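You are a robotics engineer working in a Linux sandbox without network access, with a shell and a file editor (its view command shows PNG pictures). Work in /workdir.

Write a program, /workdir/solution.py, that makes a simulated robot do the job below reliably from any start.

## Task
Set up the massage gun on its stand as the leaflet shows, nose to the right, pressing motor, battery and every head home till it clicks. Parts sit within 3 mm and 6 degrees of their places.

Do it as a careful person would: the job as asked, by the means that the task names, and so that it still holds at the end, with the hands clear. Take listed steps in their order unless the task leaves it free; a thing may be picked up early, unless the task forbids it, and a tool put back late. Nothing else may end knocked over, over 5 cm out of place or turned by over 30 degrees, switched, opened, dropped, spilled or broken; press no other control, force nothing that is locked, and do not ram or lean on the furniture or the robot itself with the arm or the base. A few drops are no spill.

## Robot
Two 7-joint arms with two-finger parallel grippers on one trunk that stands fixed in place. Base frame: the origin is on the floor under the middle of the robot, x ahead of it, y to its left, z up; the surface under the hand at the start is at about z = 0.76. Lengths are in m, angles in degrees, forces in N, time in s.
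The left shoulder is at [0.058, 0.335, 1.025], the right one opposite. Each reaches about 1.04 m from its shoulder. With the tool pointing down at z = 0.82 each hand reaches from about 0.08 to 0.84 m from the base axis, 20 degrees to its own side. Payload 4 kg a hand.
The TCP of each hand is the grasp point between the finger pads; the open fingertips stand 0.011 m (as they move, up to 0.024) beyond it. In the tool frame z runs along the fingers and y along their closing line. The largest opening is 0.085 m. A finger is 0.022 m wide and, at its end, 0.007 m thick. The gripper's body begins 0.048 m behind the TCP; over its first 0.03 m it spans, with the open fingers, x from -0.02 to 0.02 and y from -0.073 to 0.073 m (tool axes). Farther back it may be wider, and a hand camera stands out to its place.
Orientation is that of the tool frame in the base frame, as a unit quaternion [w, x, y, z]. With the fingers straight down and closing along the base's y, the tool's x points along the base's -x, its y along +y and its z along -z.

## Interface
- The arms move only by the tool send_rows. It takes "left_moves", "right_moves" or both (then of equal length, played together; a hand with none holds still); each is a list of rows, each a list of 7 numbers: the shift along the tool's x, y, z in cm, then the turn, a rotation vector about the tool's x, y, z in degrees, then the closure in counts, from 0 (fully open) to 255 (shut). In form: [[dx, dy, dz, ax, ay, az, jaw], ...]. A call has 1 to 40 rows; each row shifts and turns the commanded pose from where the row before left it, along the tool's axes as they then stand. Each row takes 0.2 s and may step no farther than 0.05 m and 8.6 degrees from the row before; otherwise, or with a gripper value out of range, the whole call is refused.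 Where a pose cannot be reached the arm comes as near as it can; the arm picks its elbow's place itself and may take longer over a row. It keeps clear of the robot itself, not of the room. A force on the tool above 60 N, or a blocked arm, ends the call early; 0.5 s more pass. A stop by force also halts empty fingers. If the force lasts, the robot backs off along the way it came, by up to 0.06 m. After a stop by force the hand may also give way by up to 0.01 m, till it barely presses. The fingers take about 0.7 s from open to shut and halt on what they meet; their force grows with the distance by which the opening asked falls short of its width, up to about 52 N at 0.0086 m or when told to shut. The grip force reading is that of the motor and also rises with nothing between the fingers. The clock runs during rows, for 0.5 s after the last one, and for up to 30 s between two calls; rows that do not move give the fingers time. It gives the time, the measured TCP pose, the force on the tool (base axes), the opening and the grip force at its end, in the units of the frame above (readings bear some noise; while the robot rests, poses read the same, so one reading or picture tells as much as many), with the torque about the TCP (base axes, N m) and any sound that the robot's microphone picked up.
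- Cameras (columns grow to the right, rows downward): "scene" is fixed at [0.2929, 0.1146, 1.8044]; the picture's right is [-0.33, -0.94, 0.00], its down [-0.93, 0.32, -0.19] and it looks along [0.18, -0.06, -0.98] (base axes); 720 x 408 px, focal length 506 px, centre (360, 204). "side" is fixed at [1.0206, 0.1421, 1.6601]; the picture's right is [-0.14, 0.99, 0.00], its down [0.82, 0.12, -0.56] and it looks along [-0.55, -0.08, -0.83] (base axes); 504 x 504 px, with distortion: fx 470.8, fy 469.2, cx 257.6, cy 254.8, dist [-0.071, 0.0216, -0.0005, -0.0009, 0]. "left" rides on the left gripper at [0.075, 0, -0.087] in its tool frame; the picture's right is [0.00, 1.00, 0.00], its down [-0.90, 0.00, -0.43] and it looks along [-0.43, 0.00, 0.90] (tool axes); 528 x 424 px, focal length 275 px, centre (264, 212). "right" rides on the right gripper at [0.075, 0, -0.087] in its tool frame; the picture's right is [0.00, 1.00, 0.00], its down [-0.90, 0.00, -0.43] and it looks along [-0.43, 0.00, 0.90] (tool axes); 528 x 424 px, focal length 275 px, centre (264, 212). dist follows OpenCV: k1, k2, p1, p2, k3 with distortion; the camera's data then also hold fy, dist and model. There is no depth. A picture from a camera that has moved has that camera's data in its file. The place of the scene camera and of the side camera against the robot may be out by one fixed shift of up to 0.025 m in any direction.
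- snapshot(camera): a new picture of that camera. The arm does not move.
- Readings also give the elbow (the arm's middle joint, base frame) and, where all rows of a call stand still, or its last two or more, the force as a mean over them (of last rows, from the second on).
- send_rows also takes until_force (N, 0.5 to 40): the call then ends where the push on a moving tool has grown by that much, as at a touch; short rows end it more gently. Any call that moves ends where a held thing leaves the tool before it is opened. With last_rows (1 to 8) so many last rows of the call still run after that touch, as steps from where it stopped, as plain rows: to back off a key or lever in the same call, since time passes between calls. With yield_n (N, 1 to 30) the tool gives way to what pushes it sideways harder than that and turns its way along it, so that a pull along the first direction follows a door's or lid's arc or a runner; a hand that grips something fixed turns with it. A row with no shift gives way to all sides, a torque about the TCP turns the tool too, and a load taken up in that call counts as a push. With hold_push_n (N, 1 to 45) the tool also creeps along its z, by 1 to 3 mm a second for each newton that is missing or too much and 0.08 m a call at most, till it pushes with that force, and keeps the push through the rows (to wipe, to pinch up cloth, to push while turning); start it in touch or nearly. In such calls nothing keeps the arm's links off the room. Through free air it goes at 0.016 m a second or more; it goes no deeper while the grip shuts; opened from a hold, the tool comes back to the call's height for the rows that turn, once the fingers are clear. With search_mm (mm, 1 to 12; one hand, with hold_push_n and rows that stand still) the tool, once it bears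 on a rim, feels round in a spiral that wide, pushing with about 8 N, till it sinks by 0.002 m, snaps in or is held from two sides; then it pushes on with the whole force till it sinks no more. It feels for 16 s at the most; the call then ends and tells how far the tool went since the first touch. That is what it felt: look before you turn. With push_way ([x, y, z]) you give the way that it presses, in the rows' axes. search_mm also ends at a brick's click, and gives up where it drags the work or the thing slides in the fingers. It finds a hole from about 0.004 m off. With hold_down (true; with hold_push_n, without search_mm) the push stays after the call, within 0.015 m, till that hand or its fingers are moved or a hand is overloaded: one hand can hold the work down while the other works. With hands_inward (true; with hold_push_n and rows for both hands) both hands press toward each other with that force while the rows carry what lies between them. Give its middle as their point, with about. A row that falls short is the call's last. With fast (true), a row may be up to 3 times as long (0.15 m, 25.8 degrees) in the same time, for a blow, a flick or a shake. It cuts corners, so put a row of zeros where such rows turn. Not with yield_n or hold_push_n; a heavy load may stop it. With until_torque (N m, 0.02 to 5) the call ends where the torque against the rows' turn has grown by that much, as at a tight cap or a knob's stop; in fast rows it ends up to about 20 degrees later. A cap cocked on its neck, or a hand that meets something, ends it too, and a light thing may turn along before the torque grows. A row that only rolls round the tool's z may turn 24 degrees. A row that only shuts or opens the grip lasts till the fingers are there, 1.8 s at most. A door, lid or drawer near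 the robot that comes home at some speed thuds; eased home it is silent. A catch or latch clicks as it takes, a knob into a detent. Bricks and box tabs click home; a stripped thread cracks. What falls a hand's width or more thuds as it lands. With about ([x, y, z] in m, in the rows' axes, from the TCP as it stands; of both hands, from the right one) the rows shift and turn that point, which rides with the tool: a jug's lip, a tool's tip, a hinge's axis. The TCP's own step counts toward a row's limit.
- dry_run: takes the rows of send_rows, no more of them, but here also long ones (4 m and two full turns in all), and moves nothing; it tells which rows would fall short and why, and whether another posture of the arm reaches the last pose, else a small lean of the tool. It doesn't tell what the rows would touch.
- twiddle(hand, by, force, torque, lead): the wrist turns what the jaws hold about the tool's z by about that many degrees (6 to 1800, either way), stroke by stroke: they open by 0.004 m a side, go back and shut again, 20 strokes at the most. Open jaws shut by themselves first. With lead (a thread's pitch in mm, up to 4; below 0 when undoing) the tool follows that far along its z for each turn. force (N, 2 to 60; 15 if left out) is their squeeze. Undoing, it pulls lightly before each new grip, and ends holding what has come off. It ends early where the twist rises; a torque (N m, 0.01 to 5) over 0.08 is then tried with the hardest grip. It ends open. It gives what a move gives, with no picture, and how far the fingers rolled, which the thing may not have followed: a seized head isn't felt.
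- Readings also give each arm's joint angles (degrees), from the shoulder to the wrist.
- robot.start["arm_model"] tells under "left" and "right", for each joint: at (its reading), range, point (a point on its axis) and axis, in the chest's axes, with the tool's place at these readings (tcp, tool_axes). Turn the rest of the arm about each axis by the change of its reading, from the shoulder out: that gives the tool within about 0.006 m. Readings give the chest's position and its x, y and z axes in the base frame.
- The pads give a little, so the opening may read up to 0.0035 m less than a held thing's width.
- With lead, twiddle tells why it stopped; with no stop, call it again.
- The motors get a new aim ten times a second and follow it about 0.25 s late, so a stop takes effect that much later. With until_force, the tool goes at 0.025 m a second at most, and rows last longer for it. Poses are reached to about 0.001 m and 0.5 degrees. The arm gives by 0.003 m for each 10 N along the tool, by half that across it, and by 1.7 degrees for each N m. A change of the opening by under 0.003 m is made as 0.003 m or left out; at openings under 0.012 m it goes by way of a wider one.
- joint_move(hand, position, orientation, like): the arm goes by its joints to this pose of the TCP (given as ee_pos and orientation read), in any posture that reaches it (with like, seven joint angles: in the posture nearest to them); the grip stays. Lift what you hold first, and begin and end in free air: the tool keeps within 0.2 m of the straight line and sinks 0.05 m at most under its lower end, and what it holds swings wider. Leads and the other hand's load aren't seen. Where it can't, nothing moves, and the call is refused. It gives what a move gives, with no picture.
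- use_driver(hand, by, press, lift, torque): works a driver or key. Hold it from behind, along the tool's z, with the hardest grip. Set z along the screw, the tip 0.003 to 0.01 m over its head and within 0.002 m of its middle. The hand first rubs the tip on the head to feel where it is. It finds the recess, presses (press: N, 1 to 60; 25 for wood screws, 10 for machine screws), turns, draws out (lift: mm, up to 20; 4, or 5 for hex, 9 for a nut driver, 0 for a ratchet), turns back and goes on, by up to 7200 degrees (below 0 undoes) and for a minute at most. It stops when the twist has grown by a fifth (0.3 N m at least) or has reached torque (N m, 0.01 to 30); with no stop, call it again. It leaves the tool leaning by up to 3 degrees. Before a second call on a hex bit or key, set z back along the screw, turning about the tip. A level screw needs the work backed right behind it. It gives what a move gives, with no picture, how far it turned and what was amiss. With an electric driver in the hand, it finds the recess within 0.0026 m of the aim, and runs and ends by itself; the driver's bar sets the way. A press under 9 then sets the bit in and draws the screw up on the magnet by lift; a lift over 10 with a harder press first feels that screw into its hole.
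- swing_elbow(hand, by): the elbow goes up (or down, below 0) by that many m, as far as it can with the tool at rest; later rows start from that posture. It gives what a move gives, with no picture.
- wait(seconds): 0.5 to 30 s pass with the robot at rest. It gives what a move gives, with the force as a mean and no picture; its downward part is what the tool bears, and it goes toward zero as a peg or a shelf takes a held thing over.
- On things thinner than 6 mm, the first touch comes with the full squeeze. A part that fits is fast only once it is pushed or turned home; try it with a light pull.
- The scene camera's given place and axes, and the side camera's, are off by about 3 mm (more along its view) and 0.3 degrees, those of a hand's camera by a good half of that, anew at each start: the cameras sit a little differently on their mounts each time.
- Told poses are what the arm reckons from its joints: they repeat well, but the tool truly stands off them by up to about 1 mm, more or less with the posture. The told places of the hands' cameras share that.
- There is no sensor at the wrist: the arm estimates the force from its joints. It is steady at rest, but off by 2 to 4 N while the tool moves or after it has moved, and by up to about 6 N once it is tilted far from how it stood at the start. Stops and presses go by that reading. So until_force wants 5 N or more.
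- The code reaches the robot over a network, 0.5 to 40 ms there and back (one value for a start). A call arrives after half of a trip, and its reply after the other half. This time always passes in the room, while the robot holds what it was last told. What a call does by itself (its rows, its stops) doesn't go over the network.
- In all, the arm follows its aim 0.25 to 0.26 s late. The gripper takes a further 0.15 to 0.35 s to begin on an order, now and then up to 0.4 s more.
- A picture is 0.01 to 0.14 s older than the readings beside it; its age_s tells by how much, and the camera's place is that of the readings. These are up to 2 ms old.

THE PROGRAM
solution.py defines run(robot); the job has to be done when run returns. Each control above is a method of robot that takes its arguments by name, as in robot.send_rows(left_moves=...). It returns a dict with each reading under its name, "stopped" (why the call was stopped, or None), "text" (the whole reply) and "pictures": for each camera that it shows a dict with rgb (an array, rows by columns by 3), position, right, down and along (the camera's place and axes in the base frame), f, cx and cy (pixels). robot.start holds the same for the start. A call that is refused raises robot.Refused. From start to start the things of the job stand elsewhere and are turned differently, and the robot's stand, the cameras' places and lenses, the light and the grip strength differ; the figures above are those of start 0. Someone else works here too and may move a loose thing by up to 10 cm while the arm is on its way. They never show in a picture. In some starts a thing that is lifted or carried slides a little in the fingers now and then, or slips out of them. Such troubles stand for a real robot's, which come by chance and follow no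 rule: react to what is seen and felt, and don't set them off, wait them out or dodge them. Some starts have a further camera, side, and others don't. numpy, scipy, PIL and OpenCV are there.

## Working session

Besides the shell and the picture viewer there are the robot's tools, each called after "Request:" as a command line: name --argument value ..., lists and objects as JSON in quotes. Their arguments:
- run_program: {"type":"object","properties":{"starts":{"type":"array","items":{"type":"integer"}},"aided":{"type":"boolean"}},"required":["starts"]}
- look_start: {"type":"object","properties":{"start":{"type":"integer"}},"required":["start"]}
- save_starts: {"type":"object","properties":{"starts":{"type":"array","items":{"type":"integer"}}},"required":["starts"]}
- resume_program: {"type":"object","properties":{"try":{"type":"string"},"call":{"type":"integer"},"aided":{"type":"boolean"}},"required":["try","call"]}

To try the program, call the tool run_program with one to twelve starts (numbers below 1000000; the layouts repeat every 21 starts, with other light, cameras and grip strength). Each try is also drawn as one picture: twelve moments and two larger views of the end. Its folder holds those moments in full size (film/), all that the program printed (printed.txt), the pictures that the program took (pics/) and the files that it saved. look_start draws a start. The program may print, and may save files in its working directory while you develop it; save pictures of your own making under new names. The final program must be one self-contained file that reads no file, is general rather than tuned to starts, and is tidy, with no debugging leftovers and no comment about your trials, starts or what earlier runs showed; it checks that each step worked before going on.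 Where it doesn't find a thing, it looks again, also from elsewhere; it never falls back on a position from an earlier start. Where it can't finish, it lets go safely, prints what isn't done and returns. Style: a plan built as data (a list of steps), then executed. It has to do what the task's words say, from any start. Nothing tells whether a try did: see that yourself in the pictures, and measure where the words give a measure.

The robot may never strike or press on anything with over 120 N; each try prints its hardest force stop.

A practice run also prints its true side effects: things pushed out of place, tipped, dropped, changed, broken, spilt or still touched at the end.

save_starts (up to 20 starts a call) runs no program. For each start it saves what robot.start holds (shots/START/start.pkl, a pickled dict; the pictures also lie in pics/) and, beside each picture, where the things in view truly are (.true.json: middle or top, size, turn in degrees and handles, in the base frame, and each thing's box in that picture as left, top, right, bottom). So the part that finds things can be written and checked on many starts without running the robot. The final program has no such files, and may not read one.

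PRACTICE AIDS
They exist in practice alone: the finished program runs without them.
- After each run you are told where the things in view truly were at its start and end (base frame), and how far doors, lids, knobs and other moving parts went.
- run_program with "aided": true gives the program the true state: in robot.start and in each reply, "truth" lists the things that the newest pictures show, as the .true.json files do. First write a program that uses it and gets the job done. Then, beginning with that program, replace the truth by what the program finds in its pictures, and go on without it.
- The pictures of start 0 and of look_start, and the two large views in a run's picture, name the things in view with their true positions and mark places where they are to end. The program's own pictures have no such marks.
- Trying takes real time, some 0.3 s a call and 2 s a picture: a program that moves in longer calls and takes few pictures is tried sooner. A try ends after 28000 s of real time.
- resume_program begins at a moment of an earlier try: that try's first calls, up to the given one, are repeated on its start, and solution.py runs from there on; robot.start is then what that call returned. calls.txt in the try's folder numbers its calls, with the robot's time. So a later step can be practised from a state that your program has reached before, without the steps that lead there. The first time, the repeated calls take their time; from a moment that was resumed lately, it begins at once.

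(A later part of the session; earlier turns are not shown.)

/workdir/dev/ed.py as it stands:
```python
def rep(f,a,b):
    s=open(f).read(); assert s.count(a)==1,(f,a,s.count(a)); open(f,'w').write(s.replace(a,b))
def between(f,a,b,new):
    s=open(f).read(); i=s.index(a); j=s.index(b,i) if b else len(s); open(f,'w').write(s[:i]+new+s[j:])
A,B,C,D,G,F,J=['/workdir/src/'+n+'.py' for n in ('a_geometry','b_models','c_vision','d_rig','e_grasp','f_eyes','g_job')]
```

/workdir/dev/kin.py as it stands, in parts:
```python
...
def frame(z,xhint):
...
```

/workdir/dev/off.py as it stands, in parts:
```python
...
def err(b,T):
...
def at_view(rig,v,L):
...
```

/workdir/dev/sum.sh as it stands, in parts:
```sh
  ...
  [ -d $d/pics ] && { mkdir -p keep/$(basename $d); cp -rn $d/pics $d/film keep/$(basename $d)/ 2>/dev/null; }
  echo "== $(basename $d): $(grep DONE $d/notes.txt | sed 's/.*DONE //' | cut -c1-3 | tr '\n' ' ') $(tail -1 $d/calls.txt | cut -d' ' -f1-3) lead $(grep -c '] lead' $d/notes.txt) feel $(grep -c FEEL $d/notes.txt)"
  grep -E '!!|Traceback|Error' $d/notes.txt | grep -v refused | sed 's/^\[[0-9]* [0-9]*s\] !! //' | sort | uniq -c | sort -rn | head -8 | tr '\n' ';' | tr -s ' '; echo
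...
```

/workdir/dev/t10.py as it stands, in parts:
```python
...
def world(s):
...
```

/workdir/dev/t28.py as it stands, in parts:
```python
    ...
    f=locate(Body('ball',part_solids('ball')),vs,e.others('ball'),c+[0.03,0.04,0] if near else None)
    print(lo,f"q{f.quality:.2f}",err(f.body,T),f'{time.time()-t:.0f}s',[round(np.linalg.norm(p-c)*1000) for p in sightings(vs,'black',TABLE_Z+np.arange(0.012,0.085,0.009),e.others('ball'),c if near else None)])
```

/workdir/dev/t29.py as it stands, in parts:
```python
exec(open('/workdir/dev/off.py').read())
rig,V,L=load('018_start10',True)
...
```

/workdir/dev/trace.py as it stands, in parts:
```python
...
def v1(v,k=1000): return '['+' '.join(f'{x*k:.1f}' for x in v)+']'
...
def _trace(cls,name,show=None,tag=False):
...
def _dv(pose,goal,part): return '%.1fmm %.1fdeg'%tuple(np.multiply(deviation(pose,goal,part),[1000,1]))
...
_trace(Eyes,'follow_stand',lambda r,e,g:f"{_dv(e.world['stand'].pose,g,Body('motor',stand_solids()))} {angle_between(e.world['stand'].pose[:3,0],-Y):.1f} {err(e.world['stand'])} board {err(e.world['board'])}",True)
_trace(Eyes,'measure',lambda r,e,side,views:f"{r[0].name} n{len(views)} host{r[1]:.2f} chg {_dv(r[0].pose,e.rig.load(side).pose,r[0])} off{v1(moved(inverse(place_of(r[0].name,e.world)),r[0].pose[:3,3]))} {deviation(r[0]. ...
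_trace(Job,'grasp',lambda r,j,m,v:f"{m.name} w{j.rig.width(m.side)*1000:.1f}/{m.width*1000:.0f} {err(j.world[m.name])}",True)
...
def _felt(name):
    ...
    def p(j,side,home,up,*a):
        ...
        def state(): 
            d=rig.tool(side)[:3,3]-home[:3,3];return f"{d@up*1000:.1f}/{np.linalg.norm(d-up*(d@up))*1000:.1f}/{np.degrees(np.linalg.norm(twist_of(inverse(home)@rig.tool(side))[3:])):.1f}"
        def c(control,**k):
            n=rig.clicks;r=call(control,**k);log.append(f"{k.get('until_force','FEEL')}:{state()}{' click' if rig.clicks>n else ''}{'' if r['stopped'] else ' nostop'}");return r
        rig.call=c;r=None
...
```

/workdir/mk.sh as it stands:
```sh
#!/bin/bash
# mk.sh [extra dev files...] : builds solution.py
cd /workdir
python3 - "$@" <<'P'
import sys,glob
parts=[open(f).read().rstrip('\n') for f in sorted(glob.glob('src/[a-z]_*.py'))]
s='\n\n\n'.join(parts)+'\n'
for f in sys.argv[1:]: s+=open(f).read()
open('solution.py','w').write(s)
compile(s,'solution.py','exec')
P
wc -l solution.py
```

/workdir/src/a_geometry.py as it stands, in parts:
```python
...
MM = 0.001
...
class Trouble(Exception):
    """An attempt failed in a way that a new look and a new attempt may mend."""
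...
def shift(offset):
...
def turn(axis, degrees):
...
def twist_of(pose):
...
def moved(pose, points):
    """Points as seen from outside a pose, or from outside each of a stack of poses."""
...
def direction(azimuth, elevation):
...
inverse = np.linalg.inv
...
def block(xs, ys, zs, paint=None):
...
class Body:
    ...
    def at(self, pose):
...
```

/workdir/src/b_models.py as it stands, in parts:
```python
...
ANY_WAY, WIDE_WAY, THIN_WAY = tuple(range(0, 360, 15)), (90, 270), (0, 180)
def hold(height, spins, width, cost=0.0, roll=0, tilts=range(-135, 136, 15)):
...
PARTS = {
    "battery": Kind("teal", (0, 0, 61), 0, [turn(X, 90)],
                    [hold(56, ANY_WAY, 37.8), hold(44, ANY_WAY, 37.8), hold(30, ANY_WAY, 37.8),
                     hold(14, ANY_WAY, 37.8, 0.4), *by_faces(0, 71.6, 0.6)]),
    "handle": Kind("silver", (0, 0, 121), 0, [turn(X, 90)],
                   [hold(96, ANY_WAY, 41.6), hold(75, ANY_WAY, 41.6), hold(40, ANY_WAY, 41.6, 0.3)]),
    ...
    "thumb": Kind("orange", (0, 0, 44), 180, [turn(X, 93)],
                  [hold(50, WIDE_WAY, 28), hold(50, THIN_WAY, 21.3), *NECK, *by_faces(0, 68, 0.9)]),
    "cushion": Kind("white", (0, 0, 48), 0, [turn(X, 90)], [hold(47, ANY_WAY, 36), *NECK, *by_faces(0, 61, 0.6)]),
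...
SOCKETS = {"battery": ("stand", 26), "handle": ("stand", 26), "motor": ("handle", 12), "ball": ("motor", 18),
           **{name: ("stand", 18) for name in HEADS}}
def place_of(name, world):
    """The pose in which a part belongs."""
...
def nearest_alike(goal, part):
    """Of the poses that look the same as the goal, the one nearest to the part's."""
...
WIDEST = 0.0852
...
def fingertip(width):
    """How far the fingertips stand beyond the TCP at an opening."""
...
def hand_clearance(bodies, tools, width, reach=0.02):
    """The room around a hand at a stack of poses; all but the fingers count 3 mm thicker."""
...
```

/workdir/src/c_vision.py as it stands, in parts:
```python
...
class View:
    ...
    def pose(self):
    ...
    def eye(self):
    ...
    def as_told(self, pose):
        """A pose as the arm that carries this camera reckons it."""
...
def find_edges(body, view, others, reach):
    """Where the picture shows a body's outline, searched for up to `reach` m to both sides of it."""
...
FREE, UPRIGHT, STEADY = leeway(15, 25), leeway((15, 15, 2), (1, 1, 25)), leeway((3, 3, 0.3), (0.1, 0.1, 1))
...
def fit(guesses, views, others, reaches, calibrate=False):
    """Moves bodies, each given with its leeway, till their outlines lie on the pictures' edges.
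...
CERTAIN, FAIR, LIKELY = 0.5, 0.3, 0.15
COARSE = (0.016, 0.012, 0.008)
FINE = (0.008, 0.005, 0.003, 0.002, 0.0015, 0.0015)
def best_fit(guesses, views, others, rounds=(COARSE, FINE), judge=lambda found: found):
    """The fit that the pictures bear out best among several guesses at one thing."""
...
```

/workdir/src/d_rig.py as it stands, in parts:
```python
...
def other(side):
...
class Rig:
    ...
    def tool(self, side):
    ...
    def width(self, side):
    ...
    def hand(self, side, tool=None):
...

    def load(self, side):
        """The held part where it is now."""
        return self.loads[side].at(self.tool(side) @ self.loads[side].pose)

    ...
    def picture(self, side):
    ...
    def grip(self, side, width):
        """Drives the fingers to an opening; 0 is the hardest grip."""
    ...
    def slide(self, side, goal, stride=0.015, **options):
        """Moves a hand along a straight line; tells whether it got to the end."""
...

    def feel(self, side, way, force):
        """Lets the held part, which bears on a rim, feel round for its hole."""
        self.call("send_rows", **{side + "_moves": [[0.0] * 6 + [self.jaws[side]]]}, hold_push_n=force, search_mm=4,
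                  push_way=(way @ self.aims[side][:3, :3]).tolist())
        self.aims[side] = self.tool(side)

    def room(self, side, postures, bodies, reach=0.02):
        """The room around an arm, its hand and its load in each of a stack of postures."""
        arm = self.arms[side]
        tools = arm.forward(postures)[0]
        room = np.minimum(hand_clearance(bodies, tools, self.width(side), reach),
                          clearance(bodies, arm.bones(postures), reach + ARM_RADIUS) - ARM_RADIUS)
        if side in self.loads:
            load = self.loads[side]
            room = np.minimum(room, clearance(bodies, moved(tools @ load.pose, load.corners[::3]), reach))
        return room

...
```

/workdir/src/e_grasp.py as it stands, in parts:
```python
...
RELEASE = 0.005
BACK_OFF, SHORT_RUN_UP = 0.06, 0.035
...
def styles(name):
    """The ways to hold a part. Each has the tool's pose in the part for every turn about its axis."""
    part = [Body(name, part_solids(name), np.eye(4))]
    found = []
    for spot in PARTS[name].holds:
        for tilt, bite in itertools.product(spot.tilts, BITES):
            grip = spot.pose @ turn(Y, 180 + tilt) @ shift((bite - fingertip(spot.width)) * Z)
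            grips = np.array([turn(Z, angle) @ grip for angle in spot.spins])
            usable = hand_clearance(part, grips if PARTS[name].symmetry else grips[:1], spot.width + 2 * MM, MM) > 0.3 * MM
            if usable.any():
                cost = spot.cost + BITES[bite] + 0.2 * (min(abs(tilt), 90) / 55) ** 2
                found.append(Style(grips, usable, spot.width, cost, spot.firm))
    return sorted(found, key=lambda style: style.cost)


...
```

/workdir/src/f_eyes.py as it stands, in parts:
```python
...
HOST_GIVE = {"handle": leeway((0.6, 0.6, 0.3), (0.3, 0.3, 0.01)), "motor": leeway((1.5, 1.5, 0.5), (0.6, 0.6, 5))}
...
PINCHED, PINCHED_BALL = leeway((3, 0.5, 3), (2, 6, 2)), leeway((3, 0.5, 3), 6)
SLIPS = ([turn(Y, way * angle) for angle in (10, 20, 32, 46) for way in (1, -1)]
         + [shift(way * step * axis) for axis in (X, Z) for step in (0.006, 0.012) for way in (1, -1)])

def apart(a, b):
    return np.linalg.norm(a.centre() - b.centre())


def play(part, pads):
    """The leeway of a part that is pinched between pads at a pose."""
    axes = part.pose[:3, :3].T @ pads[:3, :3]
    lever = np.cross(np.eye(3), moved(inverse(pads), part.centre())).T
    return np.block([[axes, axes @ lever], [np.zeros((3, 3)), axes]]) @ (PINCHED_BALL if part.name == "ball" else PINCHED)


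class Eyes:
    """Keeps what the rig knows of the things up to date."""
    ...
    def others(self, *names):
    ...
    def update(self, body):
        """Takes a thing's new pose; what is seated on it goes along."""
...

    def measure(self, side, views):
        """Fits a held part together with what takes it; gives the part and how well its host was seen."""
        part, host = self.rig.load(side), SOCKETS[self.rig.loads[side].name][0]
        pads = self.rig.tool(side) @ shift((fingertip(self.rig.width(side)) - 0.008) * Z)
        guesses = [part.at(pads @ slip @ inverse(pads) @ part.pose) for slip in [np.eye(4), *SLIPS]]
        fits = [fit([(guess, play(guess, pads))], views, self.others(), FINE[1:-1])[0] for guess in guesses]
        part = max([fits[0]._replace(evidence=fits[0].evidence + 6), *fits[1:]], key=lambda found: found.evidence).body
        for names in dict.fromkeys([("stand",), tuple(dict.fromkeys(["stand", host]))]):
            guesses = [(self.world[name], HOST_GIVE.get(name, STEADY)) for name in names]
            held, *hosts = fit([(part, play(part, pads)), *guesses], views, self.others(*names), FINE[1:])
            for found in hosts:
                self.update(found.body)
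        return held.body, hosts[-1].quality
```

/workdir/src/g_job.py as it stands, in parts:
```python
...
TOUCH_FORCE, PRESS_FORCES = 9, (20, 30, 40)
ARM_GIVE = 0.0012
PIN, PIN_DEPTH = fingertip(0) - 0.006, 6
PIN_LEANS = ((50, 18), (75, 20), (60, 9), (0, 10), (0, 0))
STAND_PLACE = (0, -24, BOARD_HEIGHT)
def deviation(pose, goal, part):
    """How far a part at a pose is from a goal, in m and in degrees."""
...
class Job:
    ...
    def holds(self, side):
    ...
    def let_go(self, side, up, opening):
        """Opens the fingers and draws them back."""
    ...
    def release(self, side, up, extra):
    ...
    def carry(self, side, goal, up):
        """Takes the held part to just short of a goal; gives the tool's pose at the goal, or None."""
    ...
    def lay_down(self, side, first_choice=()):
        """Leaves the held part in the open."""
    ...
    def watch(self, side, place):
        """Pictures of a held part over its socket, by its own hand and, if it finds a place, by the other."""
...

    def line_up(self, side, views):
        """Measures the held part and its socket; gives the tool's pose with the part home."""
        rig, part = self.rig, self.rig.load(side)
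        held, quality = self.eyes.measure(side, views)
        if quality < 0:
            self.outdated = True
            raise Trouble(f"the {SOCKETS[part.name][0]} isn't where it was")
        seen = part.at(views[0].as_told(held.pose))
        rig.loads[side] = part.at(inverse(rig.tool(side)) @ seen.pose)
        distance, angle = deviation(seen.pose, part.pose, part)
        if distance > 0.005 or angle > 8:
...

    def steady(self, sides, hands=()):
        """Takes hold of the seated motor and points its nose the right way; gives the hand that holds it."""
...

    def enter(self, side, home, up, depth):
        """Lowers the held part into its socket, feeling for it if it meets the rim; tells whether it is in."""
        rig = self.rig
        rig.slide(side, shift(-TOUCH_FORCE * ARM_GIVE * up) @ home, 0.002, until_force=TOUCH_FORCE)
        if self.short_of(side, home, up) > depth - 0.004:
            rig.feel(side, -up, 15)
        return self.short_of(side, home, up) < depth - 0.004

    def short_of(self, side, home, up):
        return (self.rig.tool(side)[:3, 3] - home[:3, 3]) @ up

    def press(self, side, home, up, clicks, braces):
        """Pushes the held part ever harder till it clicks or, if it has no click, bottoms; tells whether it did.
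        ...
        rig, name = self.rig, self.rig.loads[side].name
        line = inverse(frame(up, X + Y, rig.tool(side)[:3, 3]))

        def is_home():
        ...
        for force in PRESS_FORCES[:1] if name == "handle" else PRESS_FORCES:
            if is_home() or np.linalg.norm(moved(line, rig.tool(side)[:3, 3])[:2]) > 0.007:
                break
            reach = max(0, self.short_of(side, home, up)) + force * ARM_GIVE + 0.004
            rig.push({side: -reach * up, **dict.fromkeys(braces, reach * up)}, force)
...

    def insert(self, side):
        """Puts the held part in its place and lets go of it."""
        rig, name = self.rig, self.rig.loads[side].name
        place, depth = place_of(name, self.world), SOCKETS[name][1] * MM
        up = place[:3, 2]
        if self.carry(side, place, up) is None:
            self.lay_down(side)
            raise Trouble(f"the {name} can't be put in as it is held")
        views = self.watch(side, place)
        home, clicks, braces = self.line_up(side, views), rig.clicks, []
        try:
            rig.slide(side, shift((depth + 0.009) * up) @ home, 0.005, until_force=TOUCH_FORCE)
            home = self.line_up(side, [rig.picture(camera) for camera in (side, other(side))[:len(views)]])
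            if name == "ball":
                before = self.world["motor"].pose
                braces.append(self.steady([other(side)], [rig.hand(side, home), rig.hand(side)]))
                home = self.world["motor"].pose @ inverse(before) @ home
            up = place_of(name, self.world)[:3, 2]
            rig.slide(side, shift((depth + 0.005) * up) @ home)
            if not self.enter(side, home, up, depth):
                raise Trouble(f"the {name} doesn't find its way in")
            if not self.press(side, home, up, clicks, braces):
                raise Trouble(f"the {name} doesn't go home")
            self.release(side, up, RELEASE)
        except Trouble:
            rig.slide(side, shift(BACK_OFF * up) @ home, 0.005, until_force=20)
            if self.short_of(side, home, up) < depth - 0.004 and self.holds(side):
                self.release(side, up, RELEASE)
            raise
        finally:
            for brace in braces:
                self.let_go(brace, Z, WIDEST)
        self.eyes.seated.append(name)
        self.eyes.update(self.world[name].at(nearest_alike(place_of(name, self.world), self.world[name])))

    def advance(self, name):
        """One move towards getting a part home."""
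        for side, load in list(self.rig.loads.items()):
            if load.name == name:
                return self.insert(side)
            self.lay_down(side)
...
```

```bash
cd /workdir; cat > /tmp/e2.py <<'E'
exec(open('dev/ed.py').read())
between(F,'    def measure(self',None,'''    def find_held(self, side, views):
        """How a part sits in the fingers, out of which it may have slid a little or far."""
        part, pads = self.rig.load(side), self.rig.pads(side)
        host = self.world[SOCKETS[part.name][0]]

        def judge(found):
            """What a guess hides of the host counts against it."""
            hiding = self.others(host.name) + [found.body]
            return found._replace(evidence=found.evidence + sum(
                find_edges(host, view, hiding, 2 * MM).evidence.sum() for view in views))

        def tried(slips, rounds, scale):
            guesses = [part.at(pads @ slip @ inverse(pads) @ part.pose) for slip in slips]
            return best_fit([(guess, scale * play(guess, pads)) for guess in guesses], views, self.others(), rounds, judge)

        best = tried([np.eye(4)], [FINE[1:-1]], 1)
        for search_ in ((SMALL_SLIPS, [FINE[1:-1]], 1), (LARGE_SLIPS, (COARSE, FINE), 2)):
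            found = tried(*search_)
            if found.evidence > best.evidence + 8:
                best = found
            if best.quality > LIKELY:
                break
        return best

    def measure(self, side, views, part):
        """Fits a held part together with what takes it; gives the part and how well its host was seen."""
        host = SOCKETS[part.name][0]
        for names in dict.fromkeys([("stand",), tuple(dict.fromkeys(["stand", host]))]):
            guesses = [(self.world[name], HOST_GIVE.get(name, STEADY)) for name in names]
            held, *hosts = fit([(part, play(part, self.rig.pads(side)) / 2), *guesses], views, self.others(*names), FINE[1:])
            for found in hosts:
                self.update(found.body)
        return held.body, hosts[-1].quality
''')
between(F,'SLIPS = (','\n\ndef apart','''SMALL_SLIPS = ([turn(Y, way * angle) for angle in (10, 20, 32) for way in (1, -1)]
               + [shift(way * 0.007 * axis) for axis in (X, Z) for way in (1, -1)])
LARGE_SLIPS = [shift([x * MM, 0, z * MM]) @ turn(Y, angle) for x in range(-24, 25, 12) for z in range(-12, 25, 12)
               for angle in (0, 22, -22, 45, -45, 70, -70)]
''')
rep(F,'''    return np.block([[axes, axes @ lever], [np.zeros((3, 3)), axes]]) @ (PINCHED_BALL if part.name == "ball" else PINCHED)
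''','''    give = np.block([[axes, axes @ lever], [np.zeros((3, 3)), axes]]) @ (PINCHED_BALL if part.name == "ball" else PINCHED)
    return np.diag([1, 1, 1, 1, 1, 0.1 if part.name == "thumb" else 1]) @ give
''')
rep(D,'''    def load(self, side):''','''    def pads(self, side):
        return self.tool(side) @ shift((fingertip(self.width(side)) - 0.008) * Z)

    def load(self, side):''')
E
python3 /tmp/e2.py; cat > dev/t15.py <<'E'
exec(open('/workdir/dev/off.py').read())
# replays in-hand measurements (first looks)
for run in sys.argv[1:]:
  rig,V,L=load(run,True);print(run);seen={}
  for i,v in enumerate(V):
    if v.side in v.l['loads'] and v.tag.startswith('insert'):
        views=[v]+[w for w in V[i+1:i+2] if w.side!=v.side and w.l['loads']]
        for w in views[::-1]: at_view(rig,w,L)
        if len(views)>1: rig.now=views[1].l['now']
        e=Eyes(rig);part=rig.load(v.side);t=time.time()
        if SOCKETS[part.name][0] not in rig.world: continue
        near=moved(inverse(place_of(part.name,rig.world)),part.pose[:3,3])[2]<0.048
        seen[part.name]=seen.get(part.name,0)+1
        if seen[part.name]>4: continue
        f=e.find_held(v.side,views)
        b,q=e.measure(v.side,views,part if near else f.body);d=deviation(v.as_told(b.pose),part.pose,part);d0=deviation(f.body.pose,part.pose,part)
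        print(v.l['call'],part.name[:4],'near' if near else 'far',f"q{f.quality:.2f} f{d0[0]*1000:.1f}/{d0[1]:.0f} chg {d[0]*1000:.1f}/{d[1]:.1f}",err(b,views[-1].l['truth']).replace('  ',' '),f'{time.time()-t:.0f}s')
E
(OMP_NUM_THREADS=1 python3 dev/t15.py 018_start10 > /tmp/a.txt 2>&1 & OMP_NUM_THREADS=1 python3 dev/t15.py 018_start0 018_start4 > /tmp/b.txt 2>&1; wait); cat /tmp/a.txt /tmp/b.txt
```

```text
018_start10
261 batt far q0.61 f21.6/2 chg 21.7/1.7 err[0.11 0.1 0.51] tilt1.5/2 10s
267 batt near q0.69 f20.6/2 chg 0.5/0.8 err[-18.16  7.93 -4.21] tilt0.8/2 8s
354 batt far q0.77 f0.9/0 chg 0.9/0.2 err[0.04 0.45 0.24] tilt0.3/0 1s
360 batt near q0.82 f0.5/1 chg 0.4/0.4 err[-0.1 -0.3  0.49] tilt0.3/0 1s
395 hand far q0.28 f0.6/0 chg 1.2/0.4 err[ 0.17 -0.34 1.32] tilt0.3/0 1s
401 hand near q0.24 f1.0/0 chg 0.6/0.3 err[-0.  -0.71 1.06] tilt0.5/1 1s
431 moto far q0.26 f1.5/1 chg 0.8/1.0 err[ 0.27 -0.51 0.01] tilt1.3/0 1s
438 moto near q0.30 f1.7/1 chg 0.4/0.4 err[ 0.58 0.49 -0.42] tilt0.2/1 1s
845 fork far q0.53 f1.2/6 chg 1.9/6.0 err[0.03 0.61 0.58] tilt5.8/6 2s
854 fork near q0.48 f0.1/1 chg 0.3/0.5 err[0.81 1.89 1.28] tilt0.4/1 1s
867 fork far q0.56 f1.6/5 chg 1.2/5.1 err[0.15 1.67 0.95] tilt5.0/5 1s
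873 fork near q0.48 f0.2/0 chg 0.4/0.4 err[0.64 2.23 1.03] tilt0.6/1 1s
912 wedg far q0.31 f3.1/1 chg 2.0/1.2 err[ 0.74 -0.6  1.45] tilt1.3/0 1s
918 wedg near q0.39 f2.2/3 chg 0.3/0.2 err[ 0.46 -1.17 1.07] tilt0.0/2 1s
956 thum far q0.34 f4.2/2 chg 3.8/1.9 err[ 0.52 -1.57 0.57] tilt2.0/3 1s
962 thum near q0.50 f1.5/2 chg 0.3/0.4 err[-0.41 -1.1  0.55] tilt0.4/2 1s
1003 cush far q0.38 f2.1/1 chg 0.9/0.8 err[ 0.18 -0.67 0.04] tilt1.0/0 1s
1009 cush near q0.19 f1.2/2 chg 0.7/0.7 err[-0.27 -0.11 -0.76] tilt0.4/1 1s
1017 cush far q0.33 f2.0/10 chg 1.4/10.3 err[ 0.31 -1.66 -1.09] tilt10.4/11 1s
1025 cush far q0.25 f1.5/0 chg 0.6/0.5 err[ 0.23 -1.42 -1.92] tilt0.6/1 1s
1214 bull far q0.53 f1.1/1 chg 0.6/1.2 err[ 0.06 -0.54 0.63] tilt1.2/1 1s
1220 bull near q0.56 f1.9/2 chg 1.0/1.7 err[ 0.5 -1.52 -0.39] tilt1.5/1 1s
1288 flat far q0.43 f0.4/1 chg 0.7/1.5 err[0.48 0.38 1.13] tilt1.5/3 1s
1294 flat near q0.62 f0.3/1 chg 0.6/0.8 err[-0.4 -0.71 0. ] tilt1.0/1 1s
018_start0
55 batt far q0.53 f0.5/0 chg 0.8/0.0 err[ 0.19 -0.52 -0.42] tilt0.1/0 1s
61 batt near q0.51 f0.3/0 chg 0.1/0.2 err[-0.44 -0.75 -0.77] tilt0.1/0 1s
95 hand far q0.61 f0.7/0 chg 0.8/0.1 err[ 0.49 -0.13 0.24] tilt0.3/0 1s
101 hand near q0.57 f1.1/0 chg 0.4/0.1 err[0.68 0.16 0.11] tilt0.3/0 1s
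129 moto far q0.51 f0.7/0 chg 1.0/0.3 err[ 0.41 -0.16 -0.52] tilt0.3/1 1s
135 moto near q0.43 f0.2/0 chg 0.1/0.2 err[ 0.6 -0.17 -0.37] tilt0.2/0 1s
169 ball far q0.86 f0.6/1 chg 0.8/2.6 err[ 0.47 -0.14 -0.14] tilt92.3/90 2s
175 ball near q0.85 f1.5/6 chg 0.7/2.7 err[-0.12 -0.47 -0.65] tilt87.6/87 1s
242 fork far q0.52 f1.4/6 chg 1.7/5.7 err[ 0.24 -0.35 -0.47] tilt5.4/5 1s
248 fork near q0.50 f0.4/0 chg 0.3/0.2 err[ 0.66 -0.1  0.16] tilt0.3/0 1s
261 fork far q0.43 f3.8/6 chg 4.2/5.7 err[ 0.3 -0.49 -0.67] tilt5.8/6 1s
267 fork near q0.57 f0.2/1 chg 0.5/0.5 err[ 0.06 -0.71 -0.05] tilt0.9/1 1s
330 wedg far q0.63 f4.5/1 chg 4.4/1.0 err[ 0.74 0.39 -0.55] tilt0.9/0 1s
336 wedg near q0.70 f0.2/1 chg 0.2/0.4 err[ 0.99 -0.29 -0.47] tilt0.6/0 1s
375 thum far q0.64 f1.2/1 chg 1.1/0.8 err[ 0.51 0.37 -0.42] tilt0.9/0 1s
381 thum near q0.48 f0.3/0 chg 0.6/0.5 err[ 0.47 0.31 -0.1 ] tilt0.3/1 1s
417 cush far q0.47 f0.5/1 chg 1.1/1.1 err[ 1.15 -0.16 -2.52] tilt1.1/0 1s
423 cush near q0.62 f0.4/1 chg 0.4/0.2 err[ 1.75 -0.71 -1.89] tilt0.1/1 1s
434 cush far q0.54 f3.7/7 chg 4.1/7.1 err[ 1.39 -0.85 -1.57] tilt7.1/6 1s
440 cush near q0.69 f0.6/1 chg 0.5/0.2 err[ 1.14 -1.06 -1.51] tilt0.4/1 1s
474 bull far q0.54 f1.8/4 chg 1.1/2.7 err[ 0.68 0.37 -0.49] tilt2.6/3 1s
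480 bull near q0.69 f0.6/1 chg 0.2/0.6 err[ 0.87 0.2 -0.02] tilt0.9/0 1s
530 flat far q0.51 f1.1/1 chg 0.7/0.6 err[ 0.69 -0.11 -0.76] tilt0.7/1 2s
536 flat near q0.47 f1.3/1 chg 0.3/0.3 err[ 0.4  0.11 -0.58] tilt0.2/1 1s
018_start4
79 batt far q0.70 f1.2/0 chg 1.4/0.3 err[-0.69 -0.66 -1. ] tilt0.4/0 1s
85 batt near q0.72 f0.5/0 chg 0.7/0.6 err[-0.36 -0.71 -1.35] tilt0.5/1 1s
121 hand far q0.55 f0.4/0 chg 0.3/0.3 err[-0.29 -0.43 -1.13] tilt0.2/0 1s
127 hand near q0.47 f0.9/0 chg 0.6/0.1 err[ 0.12 -0.12 -1.06] tilt0.1/0 1s
158 moto far q0.44 f1.7/1 chg 1.9/1.3 err[-0.06 0.84 0.79] tilt1.1/1 1s
164 moto near q0.17 f0.2/0 chg 0.2/0.0 err[-0.61 -0.15 0.01] tilt0.2/0 1s
203 ball far q0.65 f1.2/1 chg 1.2/1.5 err[ 0.17 0.38 -1.36] tilt91.5/90 1s
209 ball near q0.58 f0.8/1 chg 0.6/0.6 err[ 0.45 0.77 -1.22] tilt89.2/88 1s
254 fork far q0.44 f1.0/1 chg 1.1/0.5 err[-0.19 0.67 -0.09] tilt0.4/0 1s
260 fork near q0.45 f0.5/1 chg 0.5/0.4 err[ 0.14 0.55 -0.84] tilt0.6/0 1s
295 wedg far q0.73 f1.8/1 chg 2.4/1.1 err[ 1.9 -0.52 0.28] tilt1.1/1 1s
301 wedg near q0.71 f1.1/1 chg 0.4/0.3 err[ 1.56 -0.02 0.21] tilt0.1/1 1s
341 thum far q0.60 f1.3/2 chg 1.1/1.6 err[-0.21 1.69 -0.4 ] tilt1.8/1 1s
347 thum near q0.58 f0.6/0 chg 0.8/0.6 err[-0.46 1.22 0.27] tilt1.0/1 1s
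358 thum far q0.53 f4.8/16 chg 4.9/15.6 err[ 0.01 0.43 -0.45] tilt15.5/16 1s
366 thum far q0.44 f0.5/1 chg 0.4/1.2 err[ 0.72 0.42 -0.17] tilt0.9/0 1s
411 cush far q0.50 f0.8/1 chg 0.9/1.0 err[ 0.23 1.2 -2.95] tilt0.8/0 1s
417 cush near q0.57 f1.2/2 chg 0.7/0.9 err[ 0.46 0.36 -2.3 ] tilt0.8/2 1s
478 bull far q0.66 f2.1/0 chg 1.9/0.3 err[ 0.71 -0.38 -0.97] tilt0.3/0 1s
484 bull near q0.53 f0.7/1 chg 0.6/0.7 err[ 0.31 -0.55 -0.35] tilt0.8/0 1s
520 flat far q0.70 f0.6/1 chg 0.7/1.3 err[-0.52 0.71 -0.96] tilt1.4/1 1s
526 flat near q0.61 f0.4/0 chg 0.2/0.4 err[ 0.14 0.  -0.86] tilt0.1/1 1s
```

```bash
cd /workdir; cat > /tmp/e2.py <<'E'
exec(open('dev/ed.py').read())
rep(F,'''        """Fits a held part together with what takes it; gives the part and how well its host was seen."""
''','''        """Fits a held part together with what takes it; gives the fits of both."""
''')
rep(F,"        return held.body, hosts[-1].quality","        return held, hosts[-1]")
rep(F,'''        for search_ in ((SMALL_SLIPS, [FINE[1:-1]], 1), (LARGE_SLIPS, (COARSE, FINE), 2)):
            found = tried(*search_)
''','''        for slips, rounds, scale in ((SMALL_SLIPS, [FINE[1:-1]], 1), (LARGE_SLIPS, (COARSE, FINE), 2)):
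            found = tried(slips, rounds, scale)
''')
rep(F,'''                break
        return best
''','''                break
        return best.body
''')
between(J,'    def line_up(self','    def steady(','''    def line_up(self, side, views, guess):
        """Measures the held part and its socket; gives the tool's pose with the part home."""
        rig, part = self.rig, self.rig.load(side)
        held, host = self.eyes.measure(side, views, guess)
        if host.quality < 0:
            self.outdated = True
            raise Trouble(f"the {host.body.name} isn't where it was")
        if held.quality < 0:
            self.lay_down(side)
            raise Trouble(f"the {part.name} can't be made out in the fingers")
        seen = part.at(views[0].as_told(held.body.pose))
        rig.loads[side] = part.at(inverse(rig.tool(side)) @ seen.pose)
        distance, angle = deviation(seen.pose, part.pose, part)
        if distance > 0.005 or angle > 8:
            raise Trouble(f"the {part.name} has slid in the fingers")
        return nearest_alike(views[0].as_told(place_of(part.name, self.world)), seen) @ inverse(rig.loads[side].pose)

''')
rep(J,'''        if held.quality < 0:
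            self.lay_down(side)
''','''        if held.quality < 0:
''')
between(J,'    def enter(self','    def short_of(','''    def enter(self, side, home, up, depth):
        """Lowers the held part into its socket, trying round about if it meets the rim; tells whether it is in."""
        rig = self.rig
        for offset in TRIES @ frame(up, X + Y, 0)[:3, :3].T:
            rig.slide(side, shift(offset + (depth + 0.005) * up) @ home)
            rig.slide(side, shift(offset - TOUCH_FORCE * ARM_GIVE * up) @ home, 0.002, until_force=TOUCH_FORCE)
            if self.short_of(side, home, up) < depth - 0.004:
                return True
        return False

''')
rep(J,'''        line = inverse(frame(up, X + Y, rig.tool(side)[:3, 3]))
''','''        start = rig.tool(side)
''')
rep(J,'''            if is_home() or np.linalg.norm(moved(line, rig.tool(side)[:3, 3])[:2]) > 0.007:
                break
''','''            aside = np.linalg.norm(np.cross(rig.tool(side)[:3, 3] - start[:3, 3], up))
            bent = np.degrees(np.linalg.norm(twist_of(inverse(start) @ rig.tool(side))[3:]))
            if is_home() or aside > 0.007 or bent > 1.8 and not braces:
                break
''')
between(J,'    def insert(self','    def advance(','''    def insert(self, side):
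        """Puts the held part in its place and lets go of it.

        One that stands well in its socket but doesn't click is left there, to be taken by a better grip.
        """
        rig, name = self.rig, self.rig.loads[side].name
        place, depth = place_of(name, self.world), SOCKETS[name][1] * MM
        up = place[:3, 2]
        if self.carry(side, place, up) is None:
            self.lay_down(side)
            raise Trouble(f"the {name} can't be put in as it is held")
        views = self.watch(side, place)
        home, clicks, braces = self.line_up(side, views, self.eyes.find_held(side, views)), rig.clicks, []
        try:
            rig.slide(side, shift((depth + 0.009) * up) @ home, 0.005, until_force=TOUCH_FORCE)
            views = [rig.picture(camera) for camera in (side, other(side))[:len(views)]]
            home = self.line_up(side, views, rig.load(side))
            if name == "ball":
                before = self.world["motor"].pose
                braces.append(self.steady([other(side)], [rig.hand(side, home), rig.hand(side)]))
                home = self.world["motor"].pose @ inverse(before) @ home
            up = place_of(name, self.world)[:3, 2]
            if not self.enter(side, home, up, depth):
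                raise Trouble(f"the {name} doesn't find its way in")
            is_home = self.press(side, home, up, clicks, braces)
            if is_home or not braces and self.short_of(side, home, up) < depth / 2:
                self.release(side, up, RELEASE)
            if not is_home:
                raise Trouble(f"the {name} doesn't go home")
        except Trouble:
            if side in rig.loads:
                self.pull_back(side, home, up, depth)
            raise
        finally:
            for brace in braces:
                self.let_go(brace, Z, WIDEST)
        self.eyes.seated.append(name)
        self.eyes.update(self.world[name].at(nearest_alike(place_of(name, self.world), self.world[name])))

    def pull_back(self, side, home, up, depth):
        """Draws the held part away from its socket, or leaves it there if it sticks."""
        self.rig.slide(side, shift(BACK_OFF * up) @ home, 0.005, until_force=20)
        if self.short_of(side, home, up) < depth - 0.004 and self.holds(side):
            self.release(side, up, RELEASE)

''')
rep(J,'ARM_GIVE = 0.0012\n','ARM_GIVE = 0.0012\nTRIES = np.array([0 * Z] + [0.0017 * direction(azimuth, 0) for azimuth in (0, 180, 60, 240, 120, 300)])\n')
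between(D,'    def feel(self','    def room(self','')
rep(G,'''            usable = hand_clearance(part, grips if PARTS[name].symmetry else grips[:1], spot.width + 2 * MM, MM) > 0.3 * MM
''','''            tested = grips if PARTS[name].symmetry else grips[:1]
            usable = np.min([hand_clearance(part, tested @ shift(error * MM), spot.width + 2 * MM, MM)
                             for error in (X + Z, Z - X)], axis=0) > 0.3 * MM
''')
rep(B,'[hold(50, WIDE_WAY, 28), hold(50, THIN_WAY, 21.3)','[hold(50, THIN_WAY, 21.3), hold(50, WIDE_WAY, 28, 0.4)')
rep('dev/trace.py','''_trace(Eyes,'measure',lambda r,e,side,views:f"{r[0].name} n{len(views)} host{r[1]:.2f} chg {_dv(r[0].pose,e.rig.load(side).pose,r[0])} off{v1(moved(inverse(place_of(r[0].name,e.world)),r[0].pose[:3,3]))} {deviation(r[0].pose,place_of(r[0].name,e.world),r[0])[1]:.1f}deg {err(r[0])}")''',
'''def _meas(r,e,side,views,g):
    b=r[0].body;return f"{b.name} n{len(views)} q{r[0].quality:.2f} host{r[1].quality:.2f} chg {_dv(b.pose,e.rig.load(side).pose,b)} off{v1(moved(inverse(place_of(b.name,e.world)),b.pose[:3,3]))} {deviation(b.pose,place_of(b.name,e.world),b)[1]:.1f}deg {err(b)}"
_trace(Eyes,'measure',_meas)''')
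rep('dev/trace.py','''            d=rig.tool(side)[:3,3]-home[:3,3];return f"{d@up*1000:.1f}/{np.linalg.norm(d-up*(d@up))*1000:.1f}/''','''            d=rig.tool(side)[:3,3]-home[:3,3];return f"{d@up*1000:.1f}/{v1(d@frame(up,X+Y,0)[:3,:2])}/''')
rep('dev/trace.py',"k.get('until_force','FEEL')","k.get('until_force','H')")
rep('dev/trace.py',"{'' if r['stopped'] else ' nostop'}","{'' if r['stopped'] or 'until_force' not in k else ' nostop'}")
rep('dev/sum.sh',"feel $(grep -c FEEL $d/notes.txt)","pecks $(grep 'enter' $d/notes.txt | grep -c 'H:.*H:')")
E
python3 /tmp/e2.py; sed -i 's/f=e.find_held(v.side,views)/f=Fit(e.find_held(v.side,views),0,0)/; s/b,q=e.measure(v.side,views,part if near else f.body);/f2,q=e.measure(v.side,views,part if near else f.body);b=f2.body;f=f._replace(quality=f2.quality);/' dev/t15.py; ./mk.sh dev/wrap.py dev/trace.py; cat dev/plan.sh; time bash dev/plan.sh 2>&1 | tail -30 | cut -c1-250
```

```text
2326 solution.py
export OMP_NUM_THREADS=1; cd /workdir
(python3 -W ignore dev/t10.py 0 1 2 3 4 5 > /tmp/o1 2>&1 &  python3 -W ignore dev/t10.py 6 7 8 9 10 > /tmp/o2 2>&1; wait); cat /tmp/o1 /tmp/o2 | sed 's/ | [a-z]\{3\}\( |\|$\)/\1/g;s/ | [a-z]\{3\}\( |\|$\)/\1/g;s/ | [a-z]\{3\}\( |\|$\)/\1/g; s/ @\[[^]]*\]//g; s/ | wed l2[^|]*//; s/  */ /g'
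0 | bat r1.6 p60 z39 w38+20 | for SHOVE0.6[ 10. -59. 0.] T20| thu r1.4 p45 z44 w21+20 | fla SHOVE1.1[ 27. -22. 0.] r1.6 p75 z46 w38+20 32s
1 | bat >han r1.1 p0 z82 w42+20 | for l2.0 p75 z41 w36+20| fla r2.6 p75 z47 w38+20 5s
2 | bat r2.7 p60 z55 w38+20 | for >for r5.3 p105 z7 w16+20 r2.2 p90 z50 w36+20| fla 11s
3 | bat >bat r2.8 p90 z36 w72+14 | for r2.3 p30 z58 w35+20| bul r2.7 p90 z52 w22+20 | fla r2.5 p75 z47 w38+20 9s
4 | bat >bat r4.2 p105 z31 w38+20 T15| bul >bul r5.1 p90 z52 w22+20 r1.7 p60 z45 w22+20 T23 | fla 40s
5 | bat >bat r3.2 p90 z36 w72+14 | for >for r5.3 p120 z9 w16+20 r2.4 p60 z41 w36+20| fla SHOVE0.7[60. 0. 0.] 19s
6 | for SHOVE0.7[ 10. -59. 0.] r1.5 p60 z43 w36+20 T18| bul SHOVE1.9[ 15. -13. 0.] r2.9 p90 z52 w22+20 T25 | fla r2.1 p75 z46 w38+20 49s
7 | for l2.0 p45 z59 w35+20| fla 3s
8 | bat >bat r2.7 p90 z36 w72+14 | bal >bal l3.1 p45 z47 w46+20 r1.4 p30 z45 w46+12| thu l2.4 p30 z38 w28+20 | bul r1.9 p75 z45 w22+20 | fla >fla r5.1 p75 z20 w24+20 12s
9 | bat r1.8 p45 z40 w38+20 | bal >bal l3.1 p45 z43 w46+20 r2.0 p60 z52 w46+20 | for r2.0 p75 z49 w36+20| thu l1.8 p30 z38 w28+20 | bul l1.3 p30 z48 w22+20 | fla l2.9 p75 z47 w38+20 13s
10 | bat >bat r4.2 p90 z44 w38+20 | bal >bal l3.1 p45 z47 w46+20 r1.5 p45 z47 w46+20 | for SHOVE1.2[10. 59. 0.] r1.9 p60 z57 w35+20 T12| thu l2.3 p15 z25 w24+20 | bul >bul r4.2 p90 z37 w74+11 l2.0 p45 z45 w22+20 | fla SHOVE1.2[ 33. -12. 0.] r1.8 p75 
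real	2m0.513s
user	3m18.948s
sys	0m1.867s
```

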